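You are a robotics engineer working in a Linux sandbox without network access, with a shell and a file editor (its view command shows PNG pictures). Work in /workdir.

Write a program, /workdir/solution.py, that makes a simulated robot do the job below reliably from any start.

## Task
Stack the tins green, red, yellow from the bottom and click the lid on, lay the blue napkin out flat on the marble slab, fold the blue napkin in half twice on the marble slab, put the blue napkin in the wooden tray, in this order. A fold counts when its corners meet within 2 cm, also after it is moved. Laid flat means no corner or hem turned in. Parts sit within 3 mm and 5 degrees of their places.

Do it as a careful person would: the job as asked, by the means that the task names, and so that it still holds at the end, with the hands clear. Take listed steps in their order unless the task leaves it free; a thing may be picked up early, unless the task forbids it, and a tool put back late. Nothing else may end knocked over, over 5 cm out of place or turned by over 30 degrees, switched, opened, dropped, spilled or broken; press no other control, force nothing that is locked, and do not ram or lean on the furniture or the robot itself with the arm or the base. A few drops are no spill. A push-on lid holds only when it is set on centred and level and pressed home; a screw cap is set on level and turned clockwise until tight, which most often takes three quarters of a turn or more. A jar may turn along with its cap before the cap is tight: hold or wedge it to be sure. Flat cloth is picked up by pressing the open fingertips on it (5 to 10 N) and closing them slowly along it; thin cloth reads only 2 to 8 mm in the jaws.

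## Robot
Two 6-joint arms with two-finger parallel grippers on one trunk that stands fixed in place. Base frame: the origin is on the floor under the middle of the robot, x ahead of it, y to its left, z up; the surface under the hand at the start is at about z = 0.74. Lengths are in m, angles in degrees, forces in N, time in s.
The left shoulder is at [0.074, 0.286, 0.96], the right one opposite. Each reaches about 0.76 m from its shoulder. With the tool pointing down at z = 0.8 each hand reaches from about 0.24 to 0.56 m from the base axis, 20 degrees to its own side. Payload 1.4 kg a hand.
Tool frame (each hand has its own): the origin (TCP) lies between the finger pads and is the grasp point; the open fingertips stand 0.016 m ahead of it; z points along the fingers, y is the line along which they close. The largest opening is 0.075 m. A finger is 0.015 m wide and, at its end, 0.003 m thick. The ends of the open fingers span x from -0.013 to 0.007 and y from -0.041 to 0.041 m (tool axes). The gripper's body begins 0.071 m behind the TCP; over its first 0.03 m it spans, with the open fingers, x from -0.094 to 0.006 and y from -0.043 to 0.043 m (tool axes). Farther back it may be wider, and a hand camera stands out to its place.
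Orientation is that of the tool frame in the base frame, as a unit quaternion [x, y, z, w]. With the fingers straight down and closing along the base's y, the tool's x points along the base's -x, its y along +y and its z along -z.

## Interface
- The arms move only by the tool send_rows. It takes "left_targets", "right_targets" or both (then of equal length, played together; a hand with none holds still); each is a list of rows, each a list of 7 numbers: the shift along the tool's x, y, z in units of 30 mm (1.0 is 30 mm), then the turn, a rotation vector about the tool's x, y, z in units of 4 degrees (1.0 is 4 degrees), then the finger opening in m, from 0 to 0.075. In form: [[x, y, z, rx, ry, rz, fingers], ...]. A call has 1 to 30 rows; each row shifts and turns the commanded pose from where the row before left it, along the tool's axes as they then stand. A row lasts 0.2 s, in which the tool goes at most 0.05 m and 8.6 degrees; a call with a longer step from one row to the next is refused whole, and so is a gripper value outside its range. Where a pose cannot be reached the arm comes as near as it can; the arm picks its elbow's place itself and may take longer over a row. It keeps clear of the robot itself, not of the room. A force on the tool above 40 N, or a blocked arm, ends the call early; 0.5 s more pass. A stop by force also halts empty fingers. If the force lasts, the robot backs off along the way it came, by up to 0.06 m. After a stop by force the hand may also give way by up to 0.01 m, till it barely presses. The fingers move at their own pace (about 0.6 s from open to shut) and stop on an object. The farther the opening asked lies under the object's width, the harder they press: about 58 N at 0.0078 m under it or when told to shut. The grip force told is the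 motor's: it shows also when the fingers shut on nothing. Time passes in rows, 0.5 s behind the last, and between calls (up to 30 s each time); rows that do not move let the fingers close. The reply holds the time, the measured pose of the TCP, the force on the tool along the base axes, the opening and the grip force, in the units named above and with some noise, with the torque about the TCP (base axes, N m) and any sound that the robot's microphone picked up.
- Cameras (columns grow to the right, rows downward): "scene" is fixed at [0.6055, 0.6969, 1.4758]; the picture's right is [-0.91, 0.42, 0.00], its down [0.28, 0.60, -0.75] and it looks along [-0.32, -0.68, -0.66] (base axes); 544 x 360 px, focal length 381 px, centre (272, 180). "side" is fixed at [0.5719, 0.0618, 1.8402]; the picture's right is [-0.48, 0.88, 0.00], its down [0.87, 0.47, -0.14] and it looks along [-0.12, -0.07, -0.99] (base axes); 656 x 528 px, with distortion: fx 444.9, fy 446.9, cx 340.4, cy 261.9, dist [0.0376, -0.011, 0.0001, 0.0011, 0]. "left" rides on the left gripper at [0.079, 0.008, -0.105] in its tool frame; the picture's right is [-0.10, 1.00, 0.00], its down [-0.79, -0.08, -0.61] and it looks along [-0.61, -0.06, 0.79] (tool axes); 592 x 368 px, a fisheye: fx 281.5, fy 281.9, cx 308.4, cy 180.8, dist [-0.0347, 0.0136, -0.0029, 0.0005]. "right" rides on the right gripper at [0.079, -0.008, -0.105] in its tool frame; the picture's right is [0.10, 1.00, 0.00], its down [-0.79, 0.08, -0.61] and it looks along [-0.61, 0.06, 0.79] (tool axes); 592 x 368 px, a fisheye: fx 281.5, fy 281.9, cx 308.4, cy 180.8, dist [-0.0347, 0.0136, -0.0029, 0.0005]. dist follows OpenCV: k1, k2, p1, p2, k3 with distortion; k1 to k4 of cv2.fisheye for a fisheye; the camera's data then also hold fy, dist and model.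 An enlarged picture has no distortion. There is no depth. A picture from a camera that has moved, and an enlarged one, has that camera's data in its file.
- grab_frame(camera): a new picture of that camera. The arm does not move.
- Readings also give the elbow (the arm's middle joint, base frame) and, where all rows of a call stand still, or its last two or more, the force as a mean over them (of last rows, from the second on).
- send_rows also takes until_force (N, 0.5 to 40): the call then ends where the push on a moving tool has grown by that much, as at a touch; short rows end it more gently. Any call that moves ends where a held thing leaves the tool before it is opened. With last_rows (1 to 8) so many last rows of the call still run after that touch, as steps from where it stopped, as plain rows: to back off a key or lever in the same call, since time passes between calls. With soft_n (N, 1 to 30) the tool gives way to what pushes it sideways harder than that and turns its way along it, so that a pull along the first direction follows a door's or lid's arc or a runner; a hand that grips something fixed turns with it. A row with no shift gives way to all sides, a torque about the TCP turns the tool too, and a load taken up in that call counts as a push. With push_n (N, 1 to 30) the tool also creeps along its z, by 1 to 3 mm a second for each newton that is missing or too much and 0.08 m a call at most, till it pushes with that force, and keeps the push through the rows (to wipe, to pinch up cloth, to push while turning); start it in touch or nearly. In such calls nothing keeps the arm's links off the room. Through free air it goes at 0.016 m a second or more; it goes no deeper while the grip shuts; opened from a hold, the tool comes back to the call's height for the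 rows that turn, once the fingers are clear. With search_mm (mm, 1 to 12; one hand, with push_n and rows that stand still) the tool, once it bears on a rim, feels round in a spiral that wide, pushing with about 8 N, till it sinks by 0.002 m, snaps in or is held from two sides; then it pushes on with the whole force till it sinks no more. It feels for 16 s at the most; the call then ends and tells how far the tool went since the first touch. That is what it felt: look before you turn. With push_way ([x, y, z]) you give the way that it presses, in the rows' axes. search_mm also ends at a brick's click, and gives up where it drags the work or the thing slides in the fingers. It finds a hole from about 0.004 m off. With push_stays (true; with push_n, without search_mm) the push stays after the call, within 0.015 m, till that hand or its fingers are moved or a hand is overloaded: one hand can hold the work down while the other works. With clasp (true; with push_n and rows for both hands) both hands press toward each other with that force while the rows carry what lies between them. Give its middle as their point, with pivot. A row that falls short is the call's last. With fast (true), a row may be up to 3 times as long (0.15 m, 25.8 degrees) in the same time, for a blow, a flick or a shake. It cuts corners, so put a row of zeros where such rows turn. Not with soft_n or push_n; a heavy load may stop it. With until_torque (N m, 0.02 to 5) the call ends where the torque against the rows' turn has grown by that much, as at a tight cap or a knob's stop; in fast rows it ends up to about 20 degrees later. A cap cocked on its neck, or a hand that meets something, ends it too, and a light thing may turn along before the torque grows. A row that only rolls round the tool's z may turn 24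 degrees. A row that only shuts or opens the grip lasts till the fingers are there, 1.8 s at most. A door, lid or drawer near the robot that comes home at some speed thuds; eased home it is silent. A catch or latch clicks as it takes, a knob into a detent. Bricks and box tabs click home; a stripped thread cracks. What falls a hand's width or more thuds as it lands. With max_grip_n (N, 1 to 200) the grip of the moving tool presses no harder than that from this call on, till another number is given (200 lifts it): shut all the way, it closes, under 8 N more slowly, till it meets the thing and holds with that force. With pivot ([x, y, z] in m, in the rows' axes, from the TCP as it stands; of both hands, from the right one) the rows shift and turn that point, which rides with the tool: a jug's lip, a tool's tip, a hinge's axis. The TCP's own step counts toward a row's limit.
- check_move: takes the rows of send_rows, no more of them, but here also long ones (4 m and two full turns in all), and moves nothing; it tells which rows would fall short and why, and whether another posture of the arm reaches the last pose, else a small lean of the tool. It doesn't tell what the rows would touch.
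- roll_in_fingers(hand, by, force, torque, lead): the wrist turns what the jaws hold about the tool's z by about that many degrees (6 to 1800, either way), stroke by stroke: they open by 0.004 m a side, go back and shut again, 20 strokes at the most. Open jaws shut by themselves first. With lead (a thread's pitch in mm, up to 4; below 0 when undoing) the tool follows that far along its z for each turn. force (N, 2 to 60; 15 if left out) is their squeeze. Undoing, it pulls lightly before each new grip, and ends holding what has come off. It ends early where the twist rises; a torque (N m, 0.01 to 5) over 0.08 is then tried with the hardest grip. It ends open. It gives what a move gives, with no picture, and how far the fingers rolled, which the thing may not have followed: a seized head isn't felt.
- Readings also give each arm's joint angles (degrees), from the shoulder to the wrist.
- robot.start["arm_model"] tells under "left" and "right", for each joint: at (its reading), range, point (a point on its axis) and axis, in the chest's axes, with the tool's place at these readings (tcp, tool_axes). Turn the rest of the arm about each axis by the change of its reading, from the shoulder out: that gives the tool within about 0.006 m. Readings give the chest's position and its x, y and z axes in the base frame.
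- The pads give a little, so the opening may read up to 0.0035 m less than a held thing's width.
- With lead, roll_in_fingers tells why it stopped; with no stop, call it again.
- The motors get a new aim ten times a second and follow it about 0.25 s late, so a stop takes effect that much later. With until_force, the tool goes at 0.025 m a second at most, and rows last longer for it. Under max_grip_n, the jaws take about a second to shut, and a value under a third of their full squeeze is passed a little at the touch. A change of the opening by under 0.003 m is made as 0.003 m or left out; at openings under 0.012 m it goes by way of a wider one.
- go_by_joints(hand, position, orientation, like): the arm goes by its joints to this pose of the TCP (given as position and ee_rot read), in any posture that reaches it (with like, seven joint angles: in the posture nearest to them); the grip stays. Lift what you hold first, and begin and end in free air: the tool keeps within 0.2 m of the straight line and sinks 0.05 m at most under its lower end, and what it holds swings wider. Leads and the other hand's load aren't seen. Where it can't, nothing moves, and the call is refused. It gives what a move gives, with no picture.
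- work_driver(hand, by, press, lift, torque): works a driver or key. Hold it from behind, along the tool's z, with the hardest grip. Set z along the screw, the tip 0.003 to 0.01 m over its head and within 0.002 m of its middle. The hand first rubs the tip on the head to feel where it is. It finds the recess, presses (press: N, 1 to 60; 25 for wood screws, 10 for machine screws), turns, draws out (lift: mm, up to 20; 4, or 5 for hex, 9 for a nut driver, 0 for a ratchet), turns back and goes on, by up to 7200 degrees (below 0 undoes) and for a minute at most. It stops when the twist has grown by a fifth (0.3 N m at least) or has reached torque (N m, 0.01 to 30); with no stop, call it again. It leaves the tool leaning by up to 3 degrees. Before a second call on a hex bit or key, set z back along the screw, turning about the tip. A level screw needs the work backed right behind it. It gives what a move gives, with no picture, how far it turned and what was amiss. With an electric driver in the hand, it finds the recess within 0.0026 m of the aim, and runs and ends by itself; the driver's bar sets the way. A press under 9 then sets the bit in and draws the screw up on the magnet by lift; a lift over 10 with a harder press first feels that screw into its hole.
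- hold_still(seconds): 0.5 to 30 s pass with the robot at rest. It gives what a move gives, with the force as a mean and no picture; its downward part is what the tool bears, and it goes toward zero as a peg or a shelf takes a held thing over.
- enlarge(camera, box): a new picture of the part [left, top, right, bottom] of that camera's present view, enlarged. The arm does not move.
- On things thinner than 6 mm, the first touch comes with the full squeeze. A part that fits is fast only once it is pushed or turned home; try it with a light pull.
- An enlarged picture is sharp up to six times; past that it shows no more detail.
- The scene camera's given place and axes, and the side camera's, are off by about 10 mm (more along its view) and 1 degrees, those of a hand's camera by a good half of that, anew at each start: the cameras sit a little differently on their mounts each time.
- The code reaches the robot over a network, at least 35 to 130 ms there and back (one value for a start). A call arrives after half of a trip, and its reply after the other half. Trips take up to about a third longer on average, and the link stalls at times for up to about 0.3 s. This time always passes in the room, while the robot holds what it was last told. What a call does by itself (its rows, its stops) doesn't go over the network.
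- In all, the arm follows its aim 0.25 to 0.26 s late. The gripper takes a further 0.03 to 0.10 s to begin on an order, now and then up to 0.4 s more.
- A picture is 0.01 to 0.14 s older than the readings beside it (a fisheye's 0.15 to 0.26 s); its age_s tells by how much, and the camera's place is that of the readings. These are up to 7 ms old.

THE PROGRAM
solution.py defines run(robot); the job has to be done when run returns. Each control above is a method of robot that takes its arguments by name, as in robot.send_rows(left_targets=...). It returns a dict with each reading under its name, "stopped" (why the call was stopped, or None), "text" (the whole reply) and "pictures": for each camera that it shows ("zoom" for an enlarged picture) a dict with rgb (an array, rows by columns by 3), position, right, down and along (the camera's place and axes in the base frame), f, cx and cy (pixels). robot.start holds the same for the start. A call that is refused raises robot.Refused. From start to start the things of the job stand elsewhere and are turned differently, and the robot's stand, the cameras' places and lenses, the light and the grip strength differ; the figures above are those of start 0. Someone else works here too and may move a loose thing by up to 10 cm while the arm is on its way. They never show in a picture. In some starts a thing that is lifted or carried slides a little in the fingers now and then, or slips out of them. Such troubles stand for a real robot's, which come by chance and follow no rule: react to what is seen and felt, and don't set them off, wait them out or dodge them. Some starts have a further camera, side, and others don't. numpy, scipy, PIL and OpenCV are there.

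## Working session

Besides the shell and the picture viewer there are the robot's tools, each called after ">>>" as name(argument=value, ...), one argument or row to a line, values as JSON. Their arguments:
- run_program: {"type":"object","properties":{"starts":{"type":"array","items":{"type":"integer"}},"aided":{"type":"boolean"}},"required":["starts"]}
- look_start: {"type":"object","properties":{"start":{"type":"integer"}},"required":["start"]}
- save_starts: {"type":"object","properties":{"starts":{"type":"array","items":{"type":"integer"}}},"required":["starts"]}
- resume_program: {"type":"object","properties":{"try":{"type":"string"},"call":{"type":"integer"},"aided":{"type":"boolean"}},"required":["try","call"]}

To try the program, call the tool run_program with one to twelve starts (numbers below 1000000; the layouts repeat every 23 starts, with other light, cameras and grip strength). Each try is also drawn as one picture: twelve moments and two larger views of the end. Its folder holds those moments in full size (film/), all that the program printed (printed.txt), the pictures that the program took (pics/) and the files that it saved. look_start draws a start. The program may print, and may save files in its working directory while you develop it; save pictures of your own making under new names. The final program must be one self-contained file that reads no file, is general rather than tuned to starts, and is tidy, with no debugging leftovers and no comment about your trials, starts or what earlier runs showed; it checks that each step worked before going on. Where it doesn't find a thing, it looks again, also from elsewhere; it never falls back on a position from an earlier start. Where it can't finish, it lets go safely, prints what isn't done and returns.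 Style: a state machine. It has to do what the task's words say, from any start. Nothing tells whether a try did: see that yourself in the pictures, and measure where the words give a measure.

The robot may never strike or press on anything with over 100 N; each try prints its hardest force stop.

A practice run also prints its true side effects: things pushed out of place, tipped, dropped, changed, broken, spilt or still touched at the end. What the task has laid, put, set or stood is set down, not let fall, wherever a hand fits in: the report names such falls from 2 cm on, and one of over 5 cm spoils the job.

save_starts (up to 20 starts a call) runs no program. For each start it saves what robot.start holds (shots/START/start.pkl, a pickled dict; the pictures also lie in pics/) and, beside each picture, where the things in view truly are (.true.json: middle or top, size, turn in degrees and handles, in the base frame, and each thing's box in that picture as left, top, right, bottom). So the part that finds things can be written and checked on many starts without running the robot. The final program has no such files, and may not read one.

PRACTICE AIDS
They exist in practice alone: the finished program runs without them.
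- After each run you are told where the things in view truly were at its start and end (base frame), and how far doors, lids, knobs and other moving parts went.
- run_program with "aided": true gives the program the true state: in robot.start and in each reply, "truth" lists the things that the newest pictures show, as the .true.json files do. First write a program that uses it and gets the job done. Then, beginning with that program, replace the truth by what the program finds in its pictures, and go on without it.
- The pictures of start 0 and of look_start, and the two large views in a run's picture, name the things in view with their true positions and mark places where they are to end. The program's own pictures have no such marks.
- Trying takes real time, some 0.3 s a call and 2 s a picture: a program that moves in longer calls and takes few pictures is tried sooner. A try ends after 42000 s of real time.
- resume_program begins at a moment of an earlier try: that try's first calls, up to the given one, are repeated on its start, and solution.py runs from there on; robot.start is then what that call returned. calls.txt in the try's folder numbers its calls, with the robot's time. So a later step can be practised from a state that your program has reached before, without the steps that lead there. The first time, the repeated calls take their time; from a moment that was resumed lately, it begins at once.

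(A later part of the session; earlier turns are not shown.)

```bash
    def place(self, cells):
        return self.origin + level(np.asarray(cells) * self.cell)

    def cells(self, points):
        return (points - self.origin)[..., :2] / self.cell

    def best(self, score):
        return self.points[np.unravel_index(np.argmax(score), score.shape)]


def peak_offset(before, peak, after):
    """Where the parabola through three samples has its top, from the middle one."""
    return 0.5 * (before - after) / np.minimum(before - 2 * peak + after, -1e-9)


# ---------------------------------------------------------------- the slab and the fingertips

def looks_like_marble(rgb):
    red, green, blue = np.moveaxis(rgb, -1, 0)
    return (blue > 0.64 * red) & (blue < 1.1 * red) & (green > 105) & (green > 0.8 * red)


def looks_like_wood(rgb):
    red, green, blue = np.moveaxis(rgb, -1, 0)
    return (blue < 0.62 * red) & (red > 70) & (green > 0.58 * red) & (green < 0.95 * red)


def find_slab(view):
    """The slab's rough place in a view, and how well a marble square on wood fits there."""
    plan = Plan([0.45, 0.0, TABLE_HEIGHT + SLAB_THICKNESS], 0.8, 0.008)
    rgb = view.sample(plan.points)
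    votes = (looks_like_marble(rgb) * 1.0 - looks_like_wood(rgb)) * view.shows(plan.points)
    best = (-np.inf, None)
    for yaw in np.radians(np.arange(-45, 45, 3)):
        beyond = Square(np.zeros(3), yaw, SLAB_SIDE).beyond(Plan(np.zeros(3), 0.32, plan.cell).points)
        inside, around = beyond < 0, (beyond >= 0) & (beyond < 0.03)
        score = cv2.filter2D(votes, -1, (inside / inside.sum() - around / around.sum()) / 2)
        if score.max() > best[0]:
            best = (score.max(), Square(plan.best(score), yaw, SLAB_SIDE))
    return best


def slab_edges(view, slab, doubt):
    """Rays to the slab's top edges, sought within doubt (radians): rows of side number and direction."""
    found = [np.zeros((0, 4))]
    steps = np.arange(-2 * int(doubt * view.focal[0]) - 36, 2 * int(doubt * view.focal[0]) + 37) / 2
    for side in range(4):
        out, along = slab.outward([side, side + 1])
        edge = slab.centre + slab.side * (out / 2 + np.linspace(-0.475, 0.475, 50)[:, None] * along)
        start = view.project(edge)
        across = unit(view.project(edge + 0.002 * along) - start)[:, ::-1] * [1, -1]
        across *= np.sign(np.sum(across * (view.project(edge + 0.002 * out) - start), 1))[:, None]
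        scan = start[:, None] + across[:, None] * steps[:, None]
        rgb = view.read(scan)
        smooth = ndimage.uniform_filter1d(rgb, 8, axis=1)
        fall = -ndimage.gaussian_filter1d(rgb[..., 2], 1.6, axis=1, order=1)
        likely = ((fall > 4) & (fall > np.roll(fall, 1, 1)) & (fall >= np.roll(fall, -1, 1))
                  & np.roll(looks_like_marble(smooth), 8, 1) & np.roll(looks_like_wood(smooth), -26, 1)
                  & (ndimage.minimum_filter1d(view.read(scan, view.free), 25, axis=1) > 0))
        likely[:, :30] = likely[:, -30:] = False
        rows = np.flatnonzero(likely.any(1))
        if len(rows) < 8:
            continue
        at = np.argmax(fall * likely, 1)[rows]
        offset = steps[at] + peak_offset(fall[rows, at - 1], fall[rows, at], fall[rows, at + 1]) / 2
        rays = view.rays(start[rows] + across[rows] * offset[:, None])
        first, second = np.triu_indices(len(rays), 4)
        in_line = np.abs(unit(np.cross(rays[first], rays[second])) @ rays.T) < 0.0015
        rays = rays[in_line[in_line.sum(1).argmax()]]
        if len(rays) >= 8:
            found.append(np.c_[np.full(len(rays), side), rays])
    return np.concatenate(found)


def edge_misfit(frame, edges, slab):
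    """The angles by which edge rays from a camera pose miss the slab's edges, in units of their noise."""
    out, along = slab.outward(edges[:, 0]), slab.outward(edges[:, 0] + 1)
    normals = unit(np.cross(slab.centre + slab.side / 2 * out - frame[:3, 3], along))
    return np.sum(normals * (edges[:, 1:] @ frame[:3, :3].T), 1) / 0.002


def find_fingertips(view, expected):
    """Rays to the two dark fingertips seen against the slab near the expected pixels, or None."""
    grey = cv2.GaussianBlur(view.rgb.mean(2), (0, 0), 1.0)
    reach = int(0.09 * view.focal[0])
    tips = []
    for column, row in expected.round().astype(int):
        left, top = max(column - reach, 0), max(row - reach, 0)
        patch = grey[top:row + reach, left:column + reach]
        bright, dark = np.percentile(patch, [70, 2])
        if dark > 0.6 * bright:
            return None
        labels, _ = ndimage.label(patch < (bright + dark) / 2)
        rows, columns = np.nonzero(labels == np.bincount(labels[-1], labels[-1] > 0).argmax())
        if rows.min() < 3:
            return None
        end = rows <= rows.min() + 0.008 * view.focal[0]
        tips.append([left + columns[end].mean(), top + rows.min() - 0.5])
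    return view.rays(tips)
E
cat > src/c_rig.py <<'E'


# ---------------------------------------------------------------- the arms

HAND_BALLS = np.array([[0, 0, -0.014, 0.016], [-0.015, 0, -0.05, 0.035], [0.079, 0, -0.121, 0.025],
                       [-0.02, 0.025, -0.1, 0.035], [-0.02, -0.025, -0.1, 0.035],
                       [-0.07, 0.025, -0.11, 0.04], [-0.07, -0.025, -0.11, 0.04]])
ARM_RADII = np.r_[HAND_BALLS[:, 3], 0.065, 0.055, 0.045, 0.045, 0.055]
FINGER_SHAPE = np.array([[0.009, -0.002, 0.002], [0.009, 0.006, 0.002], [-0.008, -0.002, 0.002],
                         [-0.06, -0.002, -0.085], [0.004, -0.002, -0.085], [0.004, 0.03, -0.085]])
PALM_SHAPE = np.array(list(itertools.product((-0.094, 0.008), (-0.046, 0.046), (-0.08, -0.117))))


class Arm:
    """One arm: its readings, what it was last told, and how its true pose differs from the read one."""

    # Spreads of the calibrated errors: joint zeros, sag per N m, camera mount, fingertips' place.
    SPREAD = np.r_[np.radians([1, 1, 1, 2.5, 2.5, 3.5]), np.radians([0.01, 0.15, 0.15, 0.7, 0.7, 0.7]),
                   [0.005] * 3, np.radians([0.5] * 3), [0.0015] * 3]
    PLAY = np.radians(0.3)

    def __init__(self, name, start):
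        self.name = name
        chest = pose(np.array(start["chest axes"]).T, start["chest position"])
        self.chain = Chain(start["arm_model"][name], chest)
        self.lens = View(start["pictures"][name])
        self.mount = inverse(self.chain.tool) @ self.lens.frame
        self.errors = np.zeros(len(self.SPREAD))
        self.play = np.zeros(6)
        self.read(start)
        self.aim = self.angles
        self.jaw = self.opening

    def read(self, reply):
        axes = Rotation.from_quat(reply[self.name + "_ee_rot"]).as_matrix()
        self.angles = self.chain.solve(pose(axes, reply[self.name + "_position"] + TIP_AHEAD * axes[:, 2]))[0]
        self.opening = float(np.clip(reply[self.name + "_opening"], 0, JAW_OPEN))
        self.squeeze = reply[self.name + "_finger_force"]
        self.force = np.array(reply.get(self.name + "_mean force", reply[self.name + "_wrist_force"]))

    def _bend(self, angles, errors):
        """True minus read joint angles."""
        hand = self.chain.forward(angles) @ np.array([-0.04, 0, -0.12, 1])
        return errors[:6] + errors[6:12] * self.chain.torques(angles, hand[..., :3], -10 * UP)

    def true_pose(self, angles, errors=None, play=None):
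        errors = self.errors if errors is None else errors
        bent = angles + self._bend(angles, errors) + (self.play if play is None else play)
        return self.chain.forward(bent) @ pose(np.eye(3), errors[18:])

    def camera_in_hand(self, errors=None):
        errors = self.errors if errors is None else errors
        return shifted(self.mount @ small_pose(errors[12:18]), -errors[18:])

    def solve(self, target):
        """The joint readings at which the hand truly has a pose, and the degrees of room there."""
        angles, _ = self.chain.solve(target @ pose(np.eye(3), -self.errors[18:]))
        angles = angles - self._bend(angles, self.errors) - self.play
        return angles, np.minimum(self.chain.solve(self.chain.forward(angles))[1], self.chain.solve(target)[1] + 2)

    @property
    def pose(self):
        return self.true_pose(self.angles)

    @property
    def tip(self):
        return self.pose[:3, 3]

    def outward(self, point):
        return bearing(point - self.chain.foot)

    def distance(self, point):
        return norm(level(point - self.chain.foot))

    def balls(self, angles):
        """The middles of balls with ARM_RADII that wrap hand and forearm."""
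        points = self.chain.joints(angles)[0]
        shares = np.array([[0, 0, 1], [0, 1, 0], [1 / 3, 2 / 3, 0], [2 / 3, 1 / 3, 0], [1, 0, 0]])
        return np.concatenate([apply(self.true_pose(angles), HAND_BALLS[:, :3]), shares @ points[..., 2:5, :]], -2)

    def fingertips(self):
        """The ends of the fingers that the camera sees, in the hand's axes."""
        return np.array([[0.0058, side * (self.opening / 2 + 0.0015), 0] for side in (-1, 1)])


class Rig:
    """Both arms with their cameras, and what they have to keep clear of."""

    def __init__(self, robot):
        self.robot = robot
        self.arms = self.left, self.right = [Arm(name, robot.start) for name in HANDS]
        self.slab = None
        self.posts = {}
        self.sounds = ""

    def other(self, arm):
        return self.right if arm is self.left else self.left

    @property
    def table(self):
        return TABLE_HEIGHT if self.slab is None else self.slab.centre[2] - SLAB_THICKNESS

    def on_surface(self, points):
        return at_height(points, self.table + SLAB_THICKNESS * (self.slab.beyond(level(points)) < 0))

    # ------------------------------------------------------------ keeping clear

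    def clearance(self, arm, angles, ignore=(), other_angles=None):
        """The least distance of the arm from the table, the robot and the upright things in posts."""
        balls, other = arm.balls(angles), self.other(arm)
        others = other.balls(other.angles if other_angles is None else other_angles)
        joints, camera = arm.chain.joints(angles)[0], balls[..., 2, :]
        upper_arm = np.linspace(joints[..., 1, :], joints[..., 2, :], 5)
        trunk_top = arm.chain.foot + [0.08, 0, -0.02]
        gaps = [(balls[..., 2:, 2] - ARM_RADII[2:]).min(-1) - self.table,
                (norm(balls[..., None, :] - others[..., None, :, :]) - ARM_RADII[:, None] - ARM_RADII).min((-1, -2)),
                (norm(np.maximum(balls - trunk_top, 0)[..., ::2]) - ARM_RADII).min(-1),
                norm(camera - upper_arm).min(0) - 0.09]
        for name, (top, radius) in self.posts.items():
            if name not in ignore:
                beside, above = norm(level(balls - top)) - radius, balls[..., 2] - top[2]
                gaps.append((np.hypot(np.maximum(beside, 0), np.maximum(above, 0)) - ARM_RADII).min(-1))
        return np.min(gaps, axis=0)

    def strain(self, arm, targets, ignore=(), other_angles=None):
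        """A cost for poses: small in easy reach, infinite out of reach or too close to something."""
        angles, room = arm.solve(targets)
        clear = self.clearance(arm, angles, ignore, other_angles)
        cost = np.maximum(12 - room, 0) / 12 + np.maximum(0.025 - clear, 0) / 0.025
        return np.where((room > 2) & (clear > 0.004), cost, np.inf)

    # ------------------------------------------------------------ moving

    def note(self, reply):
        for arm in self.arms:
            arm.read(reply)
        self.sounds += " ".join(line for line in reply["text"].splitlines() if "click" in line)

    def wait(self, seconds=0.5):
        self.note(self.robot.hold_still(seconds=seconds))

    def send(self, tracks, jaws=None):
        """Plays one list of joint aims per arm, a row each."""
        rows = {}
        for arm, track in tracks.items():
            poses = arm.chain.forward(np.array([arm.aim, *track])) @ pose(np.eye(3), -TIP_AHEAD * UP)
            steps = inverse(poses[:-1]) @ poses[1:]
            openings = np.broadcast_to((jaws or {}).get(arm, arm.jaw), len(track))
            rows[arm] = np.c_[steps[:, :3, 3] / 0.03, np.degrees(rotvec_of(steps[:, :3, :3])) / 4, openings]
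        for first in range(0, len(track), 30):
            reply = self.robot.send_rows(**{arm.name + "_targets": rows[arm][first:first + 30].tolist() for arm in rows})
            self.note(reply)
            for arm, track in tracks.items():
                arm.aim, arm.jaw = track[:first + 30][-1], rows[arm][:first + 30][-1, 6]
            if reply["stopped"]:
                for arm in tracks:
                    arm.aim = arm.angles
                raise Setback(f"the arm was stopped: {reply['stopped']}")

    def swing(self, goals, pace=0.045):
        """Moves arms straight in joint space."""
        count = 1
        while True:
            tracks = {arm: np.linspace(arm.aim, goal, count + 1) for arm, goal in goals.items()}
            steps = [gap(arm.chain.forward(track[:-1]), arm.chain.forward(track[1:])) for arm, track in tracks.items()]
            excess = max(max(way.max() / pace, angle.max() / 8) for way, angle in steps)
            if excess <= 1:
                return self.send({arm: track[1:] for arm, track in tracks.items()})
            count = int(np.ceil(count * excess))

    def follow(self, routes, pace=0.03):
        """Moves hands together along straight lines through lists of poses; pace is in metres a row."""
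        routes = {arm: np.array([arm.pose, *route]) for arm, route in routes.items()}
        needs = [np.maximum(way / pace, angle / 7) for way, angle in (gap(r[:-1], r[1:]) for r in routes.values())]
        counts = np.maximum(np.ceil(np.max(needs, axis=0)), 1).astype(int)
        tracks = {}
        for arm, route in routes.items():
            poses = np.concatenate([blend(a, b, np.arange(1, n + 1) / n) for a, b, n in zip(route, route[1:], counts)])
            angles, room = arm.solve(poses)
            if room.min() < -12:
                raise Setback(f"the {arm.name} arm cannot follow its way")
            tracks[arm] = np.clip(angles, *arm.chain.limits.T)
        self.send(tracks)

    def go(self, arm, target, pace=0.03):
        self.follow({arm: [target]}, pace)

    def travel(self, arm, target, ignore=()):
        """Takes an empty hand to a pose, by a detour if something is in the way."""
        goal = arm.solve(target)[0]
        need = min(0.02, self.clearance(arm, np.array([arm.angles, goal]), ignore).min() - 0.003)
        if self.clearance(arm, np.linspace(arm.angles, goal, 25), ignore).min() < need:
            middle = (arm.angles + goal) / 2
            vias = middle + np.random.default_rng(0).normal(size=(200, 6)) * np.linspace(0.1, 0.6, 200)[:, None]
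            vias = vias[arm.chain.solve(arm.chain.forward(vias))[1] > 3]
            ways = np.concatenate([np.linspace(arm.angles, vias, 14), np.linspace(vias, goal, 14)])
            clear = self.clearance(arm, ways, ignore).min(0)
            if clear.max() < min(need, 0.003):
                raise Setback(f"no free way for the {arm.name} arm")
            self.swing({arm: vias[np.argmax(np.minimum(clear, need) - 0.002 * norm(vias - middle))]})
        self.swing({arm: goal})

    def settle(self, targets, within=0.001, tries=8):
        """Nudges the aims until the joints' friction and sag no longer keep the hands off their poses."""
        for _ in range(tries):
            aims = {}
            for arm, target in targets.items():
                way, angle = gap(arm.pose, target)
                if way > within or angle > 1.0:
                    aims[arm] = arm.aim + np.clip(arm.solve(target)[0] - arm.angles, -0.03, 0.03)
            if not aims:
                break
            self.swing(aims)

    def set_jaws(self, openings):
        self.send({arm: [arm.aim] for arm in openings}, openings)

    def rest_pose(self, arm):
        side = np.sign(arm.chain.foot[1])
        return hand_pose(at_height(arm.chain.foot + 0.27 * heading(0.7 * side), 1.03), 0.7 * side, 0.4)

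    def rest(self, arm):
        if gap(arm.pose, self.rest_pose(arm))[0] > 0.03:
            self.travel(arm, self.rest_pose(arm))

    # ------------------------------------------------------------ looking

    def sight(self, arm, poses, points):
        """Which points the camera would see, past its open fingers and the other arm, from hand poses."""
        cameras = poses @ arm.camera_in_hand()
        local = apply(inverse(cameras), points)
        across, down = np.moveaxis(local[..., :2] / np.maximum(local[..., 2:], 1e-3), -1, 0)
        past_fingers = (down < -0.16 + 0.7 * np.clip(np.abs(across) - 0.35, 0, 0.6)) | ((np.abs(across) < 0.18) & (down < 0.2))
        other = self.other(arm)
        eyes = cameras[..., None, :3, 3]
        balls = other.balls(other.angles) - eyes
        rays = unit(points - eyes)
        along = np.maximum(rays @ np.swapaxes(balls, -1, -2), 0)
        past_arm = (norm(balls)[..., None, :] ** 2 - along ** 2 > ARM_RADII ** 2)[..., 1:].all(-1)
        return past_fingers & past_arm & (np.abs(across) < 1.0) & (down > -1.05)

    def lookouts(self, arm, middle, heights, count=6000):
        """Reachable, clear hand poses around a point, and their joint angles."""
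        random = np.random.default_rng(0).uniform
        swing = arm.outward(middle) + random(-0.7, 0.7, count)
        tips = at_height(arm.chain.foot + random(0.15, 0.62, (count, 1)) * heading(swing), self.table + random(*heights, count))
        poses = hand_pose(tips, swing + random(-1.8, 1.8, count), random(0, 0.9, count), swing + random(-1.2, 1.2, count))
        poses = poses[arm.chain.solve(poses)[1] > 7]
        angles = arm.solve(poses)[0]
        clear = self.clearance(arm, angles) > 0.03
        return poses[clear], angles[clear]

    def go_look(self, arm, points, away_from=None):
        """Takes an open hand to where its camera looks steeply on the points, and returns that view."""
        middle = points.mean(0)
        poses, angles = self.lookouts(arm, middle, (0.14, 0.45))
        eyes = (poses @ arm.camera_in_hand())[:, :3, 3]
        score = (4 * self.sight(arm, poses, points).mean(1) + 2 * unit(eyes[:, None] - points)[..., 2].mean(1)
                 - 0.05 * np.abs(angles - arm.angles).max(1))
        if away_from is not None:
            score += 3 * np.minimum(norm(eyes - away_from), 0.2)
        arm.jaw = JAW_OPEN
        self.travel(arm, poses[score.argmax()])
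        return self.look(arm, points)

    def snapshot(self, arm, points):
        """An enlarged picture from a hand's camera that takes in the points, with the robot masked out."""
        lens = arm.lens
        lens.frame = arm.pose @ arm.camera_in_hand()
        pixels = np.clip(lens.project(points), [60, 0], lens.size - [60, 0])
        low = np.minimum(pixels.min(0), lens.size - 100)
        box = np.r_[low, np.maximum(pixels.max(0), low + [100, 40])]
        view = View(self.robot.enlarge(camera=arm.name, box=[int(v) for v in box])["pictures"]["zoom"])
        view.frame = lens.frame
        view.cover(apply(arm.pose, PALM_SHAPE))
        for side in (-1, 1):
            view.cover(apply(arm.pose, (FINGER_SHAPE + [0, arm.opening / 2, 0]) * [1, side, 1]))
        other = self.other(arm)
        for middle, radius in zip(other.balls(other.angles), ARM_RADII):
            view.cover(middle + ring(0, radius) @ turn_onto(UP, middle - view.eye).T)
        return view

    def register(self, arm, view, spread, doubts):
        """Corrects a view's pose, and the arm's play with it, by the slab's edges; returns those edges."""
        def camera(play):
            return arm.true_pose(arm.angles, play=play) @ arm.camera_in_hand()

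        for doubt in doubts:
            edges = slab_edges(view, self.slab, doubt)
            arm.play = least_squares(lambda play: np.r_[edge_misfit(camera(play), edges, self.slab), play / spread],
                                     np.zeros(6), loss="soft_l1", x_scale=0.01).x
            view.frame = camera(arm.play)
        return edges

    def look(self, arm, points):
        arm.play = np.zeros(6)
        view = self.snapshot(arm, points)
        self.register(arm, view, Arm.PLAY, [0.02])
        return view

    # ------------------------------------------------------------ calibrating

    def locate_slab(self):
        """Finds the slab roughly, from the hands' present places or else from others."""
        for swing in (None, 0.0, -0.6, 0.6):
            if swing is not None:
                self.swing({arm: arm.solve(hand_pose(at_height(arm.chain.foot + 0.27 * heading(swing), 1.0), swing, 0.25))[0]
                            for arm in self.arms})
            cameras = HANDS + ("scene",)
            views = [View(self.robot.grab_frame(camera=name)["pictures"][name]) for name in cameras]
            score, slab = max((find_slab(view) for view in views), key=lambda found: found[0])
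            if score > 0.45:
                self.slab = slab
                return
        raise Setback("the marble slab is not in sight")

    def measure_fingertips(self, arm):
        """Holds the open fingers in front of the slab and returns the rays to their tips."""
        poses, angles = self.lookouts(arm, self.slab.centre, (0.12, 0.2))
        eyes = (poses @ arm.camera_in_hand())[:, None, :3, 3]
        rays = unit(apply(poses, arm.fingertips()) - eyes)
        behind = eyes + rays * (self.slab.centre[2] - eyes[..., 2:]) / np.minimum(rays[..., 2:], -0.01)
        order = np.argsort(self.slab.beyond(behind).max(1) + 0.02 * np.abs(angles - arm.angles).max(1))
        for choice in order[:40:10]:
            self.travel(arm, poses[choice])
            tips = apply(arm.pose, arm.fingertips())
            view = self.snapshot(arm, apply(arm.pose, ring(0, 0.058)))
            rays = find_fingertips(view, view.project(tips))
            if rays is not None:
                return rays, arm.fingertips()
        raise Setback(f"the {arm.name} fingertips cannot be made out")

    def sight_slab(self, arm, count=10):
        """Views the slab from postures that differ much; returns joint angles and edge rays for each."""
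        outline = self.slab.outline(8)
        poses, angles = self.lookouts(arm, self.slab.centre, (0.12, 0.35))
        seen = self.sight(arm, poses, outline).mean(1)
        good = seen >= min(0.6, np.percentile(seen, 90))
        poses, angles, chosen = poses[good], angles[good], [seen[good].argmax()]
        weights = np.array([2, 2, 1.5, 2, 2, 0.7])
        while len(chosen) < count:
            chosen.append(norm((angles[:, None] - angles[chosen]) * weights).min(1).argmax())
        sightings = []
        while chosen:
            nearest = min(chosen, key=lambda i: np.abs(angles[i] - arm.angles).max())
            chosen.remove(nearest)
            self.travel(arm, poses[nearest])
            view = self.snapshot(arm, Square(self.slab.centre, self.slab.yaw, SLAB_SIDE + 0.08).outline(4))
            edges = self.register(arm, view, 0.06, [0.13, 0.05, 0.012])
            arm.play = np.zeros(6)
            if len(set(edges[:, 0])) >= 3:
                sightings.append((arm.angles, edges))
        return sightings

    def calibrate(self):
        """Fits both arms' errors and the slab's place to views of the slab and of the fingertips."""
        sightings, tips = [], []
        for arm in self.arms:
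            self.rest(self.other(arm))
            own = self.sight_slab(arm)
            if len(own) < 5:
                raise Setback(f"the {arm.name} camera saw too little of the slab")
            sightings += [(self.arms.index(arm), *sighting) for sighting in own]
            tips.append(self.measure_fingertips(arm))
        size = len(Arm.SPREAD)
        spread = np.r_[0.05, 0.05, 0.003, 0.1, Arm.SPREAD, Arm.SPREAD, [Arm.PLAY] * 6 * len(sightings)]

        def unpack(values):
            values = values * spread
            slab = Square(self.slab.centre + values[:3], self.slab.yaw + values[3], SLAB_SIDE)
            return slab, values[4:4 + 2 * size].reshape(2, size), values[4 + 2 * size:].reshape(-1, 6)

        def misfit(values):
            slab, errors, plays = unpack(values)
            parts = []
            for index, (arm, (rays, points)) in enumerate(zip(self.arms, tips)):
                mount = arm.camera_in_hand(errors[index])
                parts.append((unit(apply(inverse(mount), points)) - rays).ravel() / 0.001)
                own = [i for i, sighting in enumerate(sightings) if sighting[0] == index]
                cameras = arm.true_pose(np.array([sightings[i][1] for i in own]), errors[index], plays[own]) @ mount
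                parts += [edge_misfit(camera, sightings[i][2][::3], slab) * 1.7 for i, camera in zip(own, cameras)]
            return np.concatenate(parts + [values])

        fit = least_squares(misfit, np.zeros(len(spread)), loss="soft_l1", f_scale=2.0, max_nfev=25, ftol=1e-4)
        if np.median(np.abs(fit.fun)) > 1.0:
            raise Setback("the views of the slab do not agree")
        self.slab, errors, _ = unpack(fit.x)
        for arm, own in zip(self.arms, errors):
            arm.errors = own
E
cat > dev/hooks.py <<'E'


# ================================================================ DEV HOOKS
import pickle, time, os, traceback, copy
np.set_printoptions(precision=4, suppress=True, linewidth=180)
_lf = open('log.txt', 'a') if '/runs/' in os.getcwd() else None
class Spy:
    def __init__(s, robot, n=0):
        s._r=robot; s.n=n; s.start=robot.start; s.Refused=robot.Refused; s.truth={}; s.t=robot.start.get('time',0); s.see(robot.start); s.t0=time.time()
    def see(s,r):
        for t in r.get('truth') or []: s.truth[t['name']]=t
        s.t=r.get('time',s.t); s.last=r
    def __getattr__(s, name):
        f=getattr(s._r,name)
        def call(**k):
            s.n+=1; r=f(**k); s.see(r)
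            extra=[l for l in r['text'].splitlines() if not l.startswith(('time','left','right','chest','taken')) and 'f, cx' not in l]
            if extra or r['stopped']: log('  REPLY',name,r['stopped'],extra)
            return r
        return call
SPY=None; SHOTS=[]
def log(*a): print(f'[{SPY.n} {SPY.t:.0f}s {time.time()-SPY.t0:.0f}r]' if SPY else '',*a,file=_lf,flush=True)
def keep(view,tag='',**k):
    v=copy.copy(view); v.rgb=view.rgb.astype(np.uint8)
    os.makedirs('v',exist_ok=True); pickle.dump(dict(view=v.__dict__,tag=tag,n=SPY.n,truth=copy.deepcopy(SPY.truth),**k),open(f'v/{SPY.n:04d}.pkl','wb'))
def _wrap(cls,name,after):
    f=getattr(cls,name)
    def g(self,*a,**k):
        r=f(self,*a,**k); after(self,r,*a,**k); return r
    setattr(cls,name,g)
_keep=lambda rig,v,arm,*a,**k: keep(v,arm.name,hand=arm.pose,opening=arm.opening,slab=rig.slab.__dict__)
_wrap(Rig,'snapshot',_keep); _wrap(Rig,'look',_keep)
_FIX={}
def fixed(cam,c,r,tag=''):
    if cam not in _FIX: _FIX[cam]=View(SPY.grab_frame(camera=cam)['pictures'][cam])
    v=_FIX[cam]; px=v.project(np.array(c)+r*np.r_[np.eye(3),-np.eye(3)])
    box=np.clip(np.r_[px.min(0),px.max(0)],0,np.r_[v.size,v.size]).round().astype(int).tolist()
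    try: keep(View(SPY.enlarge(camera=cam,box=box)['pictures']['zoom']),cam+' '+str(tag))
    except SPY.Refused as e: log('refused',e)
def tru(n): return [t for k,t in SPY.truth.items() if n in k][0]
E
cat > exp/cal3.py <<'E'
def run(robot):
    global SPY
    SPY=robot=Spy(robot); rig=Rig(robot)
    try:
        rig.locate_slab(); log(rig.slab,tru('marble'))
        t=time.process_time(); rig.calibrate(); log(rig.slab,time.process_time()-t)
        for arm in rig.arms: log(arm.name,(arm.errors/Arm.SPREAD).round(1))
        for n in ('green','red','yellow','lid'): rig.posts[n]=(at_height(tru(n)['centre'],0.786),0.045)
        for arm in rig.arms:
            rig.rest(rig.other(arm))
            for d in ([-.13,.13],[.13,.13],[.13,-.13],[-.13,-.13]):
                p=rig.slab.centre+level(d); P=hand_pose(p,np.full(9,arm.outward(p)),np.radians(np.arange(5,50,5)))
                c=rig.strain(arm,P)+rig.strain(arm,shifted(P,0.08*UP))+np.arange(9)*.05
                if not np.isfinite(c.min()): continue
                P=P[c.argmin()]; arm.jaw=0.03; rig.travel(arm,shifted(P,0.08*UP)); arm.play*=0; a=arm.tip; rig.look(arm,ring(p,0.12)); a=arm.tip-a
                rig.go(arm,shifted(P,0.012*UP)); n=SPY.n; rig.settle({arm:shifted(P,0.012*UP)}); g=gap(arm.pose,shifted(P,0.012*UP)); n=SPY.n-n
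                rig.go(arm,shifted(P,-0.004*UP),0.01); low=apply(arm.pose,[0.0058,0,0])[2]-rig.slab.centre[2]
                log(arm.name,d,'tilt',5+5*c.argmin(),'look shift',(a*1e3).round(1),'settle',n,round(g[0]*1e3,1),'touch',round(low*1e3,1),arm.force)
                rig.go(arm,shifted(P,0.08*UP))
            for n in ('green','red','yellow','lid','lunch tray'):
                p=np.array(tru(n).get('centre',tru(n).get('top')))
                if arm.distance(p)<0.55: rig.go_look(arm,ring(p,0.15)); rig.look(arm,ring(p,0.075))
    except Exception: log(traceback.format_exc())
E
dev/mkexp.sh src/[abc]_*.py dev/hooks.py exp/cal3.py; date
```

```text
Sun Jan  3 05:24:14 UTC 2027
```

>>> run_program(
  starts=[7,17],
  aided=true,
)

```text
start 7: the program ran to its end; ended at 143 s after 104 calls; force stops 0; side effects: none; picture: runs/010_start7/film.png
truly, at the start (base frame, m): green tiffin tin middle [0.336, 0.523, 0.763], turned 39.0 degrees; red tiffin tin middle [0.386, 0.044, 0.763], turned -122.0 degrees; yellow tiffin tin middle [0.346, 0.654, 0.763], turned -77.0 degrees; tiffin lid middle [0.442, -0.085, 0.754], turned 172.0 degrees; blue napkin middle [0.638, 0.003, 0.763], its own corners [[0.634, 0.024, 0.741], [0.712, -0.054, 0.741], [0.673, 0.046, 0.741], [0.528, 0.056, 0.742]], 17% lying open; marble slab top [0.46, 0.29, 0.75], turned -90.0 degrees; lunch tray top [0.53, 0.602, 0.745], turned -90.0 degrees; wooden tray middle [0.53, 0.602, 0.751], turned -90.0 degrees
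truly, at the end (base frame, m): green tiffin tin middle [0.336, 0.523, 0.763], turned 39.0 degrees; red tiffin tin middle [0.386, 0.044, 0.763], turned -122.0 degrees; yellow tiffin tin middle [0.346, 0.654, 0.763], turned -77.0 degrees; tiffin lid middle [0.442, -0.085, 0.754], turned 172.0 degrees; blue napkin middle [0.638, 0.003, 0.763], its own corners [[0.634, 0.024, 0.741], [0.712, -0.054, 0.741], [0.673, 0.046, 0.741], [0.528, 0.056, 0.742]], 17% lying open; marble slab top [0.46, 0.29, 0.75], turned -90.0 degrees; lunch tray top [0.53, 0.602, 0.745], turned -90.0 degrees; wooden tray middle [0.53, 0.602, 0.751], turned -90.0 degrees

start 17: the program ran to its end; ended at 28 s after 32 calls; force stops 0; side effects: none; picture: runs/010_start17/film.png
truly, at the start (base frame, m): green tiffin tin middle [0.399, 0.152, 0.763], turned -108.0 degrees; red tiffin tin middle [0.382, -0.341, 0.763], turned -87.0 degrees; yellow tiffin tin middle [0.355, 0.289, 0.763], turned -124.0 degrees; tiffin lid middle [0.452, -0.467, 0.754], turned 94.0 degrees; blue napkin middle [0.628, -0.393, 0.762], its own corners [[0.625, -0.359, 0.741], [0.715, -0.406, 0.741], [0.668, -0.347, 0.76], [0.572, -0.343, 0.741]], 15% lying open; marble slab top [0.51, -0.11, 0.75], turned -90.0 degrees; lunch tray top [0.606, 0.217, 0.745], turned -86.0 degrees; wooden tray middle [0.606, 0.217, 0.751], turned -86.0 degrees
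truly, at the end (base frame, m): green tiffin tin middle [0.399, 0.152, 0.763], turned -108.0 degrees; red tiffin tin middle [0.382, -0.341, 0.763], turned -87.0 degrees; yellow tiffin tin middle [0.355, 0.289, 0.763], turned -124.0 degrees; tiffin lid middle [0.452, -0.467, 0.754], turned 94.0 degrees; blue napkin middle [0.628, -0.393, 0.762], its own corners [[0.625, -0.359, 0.741], [0.715, -0.406, 0.741], [0.668, -0.347, 0.76], [0.572, -0.343, 0.741]], 15% lying open; marble slab top [0.51, -0.11, 0.75], turned -90.0 degrees; lunch tray top [0.606, 0.217, 0.745], turned -86.0 degrees
```

```bash
cd /workdir; cat runs/010*/log.txt
```

```text
[3 0s 2r] Square(centre=array([ 0.514, -0.152,  0.75 ]), yaw=np.float64(0.0), side=0.37) {'name': 'marble slab', 'top': [0.51, -0.11, 0.75], 'size': [0.37, 0.37], 'yaw': -90.0}
[32 28s 28r] Traceback (most recent call last):
  File "solution.py", line 827, in run
    t=time.process_time(); rig.calibrate(); log(rig.slab,time.process_time()-t)
                           ~~~~~~~~~~~~~^^
  File "solution.py", line 756, in calibrate
    tips.append(self.measure_fingertips(arm))
                ~~~~~~~~~~~~~~~~~~~~~~~^^^^^
  File "solution.py", line 723, in measure_fingertips
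    raise Setback(f"the {arm.name} fingertips cannot be made out")
<run_path>.Setback: the left fingertips cannot be made out

[3 0s 2r] Square(centre=array([0.458, 0.304, 0.75 ]), yaw=np.float64(0.0), side=0.37) {'name': 'marble slab', 'top': [0.46, 0.29, 0.75], 'size': [0.37, 0.37], 'yaw': -90.0}
[50 68s 54r]   REPLY send_rows None ['the right forearm leant on something, up to 5 N']
[51 68s 60r] Square(centre=array([0.4582, 0.2925, 0.7519]), yaw=np.float64(0.014452428920280017), side=0.37) 7.344441595
[51 68s 60r] left [-1.  -0.6 -0.3  0.5 -0.5  0.3  0.   0.8 -0.1 -0.2  0.1  0.1 -1.7 -1.4 -0.6 -0.8  0.9  1.1  0.6  0.2 -0.7]
[51 68s 60r] right [ 0.9 -1.2  0.4 -0.6  0.7  0.5  0.   1.8  0.2 -0.2  0.5  0.1 -0.8  1.5  2.2 -0.6 -1.1  3.  -4.2  3.8  2.3]
[57 83s 68r] left [-0.13, 0.13] tilt 20 look shift [-1.3 -0.3 -0.4] settle 1 0.9 touch -0.5 [-1.4  0.4 11.8]
[64 90s 73r] left [0.13, 0.13] tilt 20 look shift [-0.2  1.6  1.4] settle 2 0.5 touch 1.5 [-1.1  0.2  4.5]
[73 99s 78r] left [0.13, -0.13] tilt 20 look shift [-0.4  0.4  0.2] settle 4 0.8 touch 0.2 [ 2.6 -1.3  6.3]
[86 111s 86r] left [-0.13, -0.13] tilt 5 look shift [ 0.2  1.4 -0.5] settle 8 0.6 touch 0.6 [0.5 0.4 6.9]
[104 143s 109r] Traceback (most recent call last):
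  File "solution.py", line 837, in run
    rig.go(arm,shifted(P,0.012*UP)); n=SPY.n; rig.settle({arm:shifted(P,0.012*UP)}); g=gap(arm.pose,shifted(P,0.012*UP)); n=SPY.n-n
    ~~~~~~^^^^^^^^^^^^^^^^^^^^^^^^^
  File "solution.py", line 578, in go
    self.follow({arm: [target]}, pace)
    ~~~~~~~~~~~^^^^^^^^^^^^^^^^^^^^^^^
  File "solution.py", line 575, in follow
    self.send(tracks)
    ~~~~~~~~~^^^^^^^^
  File "solution.py", line 543, in send
    reply = self.robot.send_rows(**{arm.name + "_targets": rows[arm][first:first + 30].tolist() for arm in rows})
  File "solution.py", line 797, in call
    s.n+=1; r=f(**k); s.see(r)
              ~^^^^^
           ~~~~~~~~~~~~^^
Refused: row 1 steps farther than a row can; nothing moved
```

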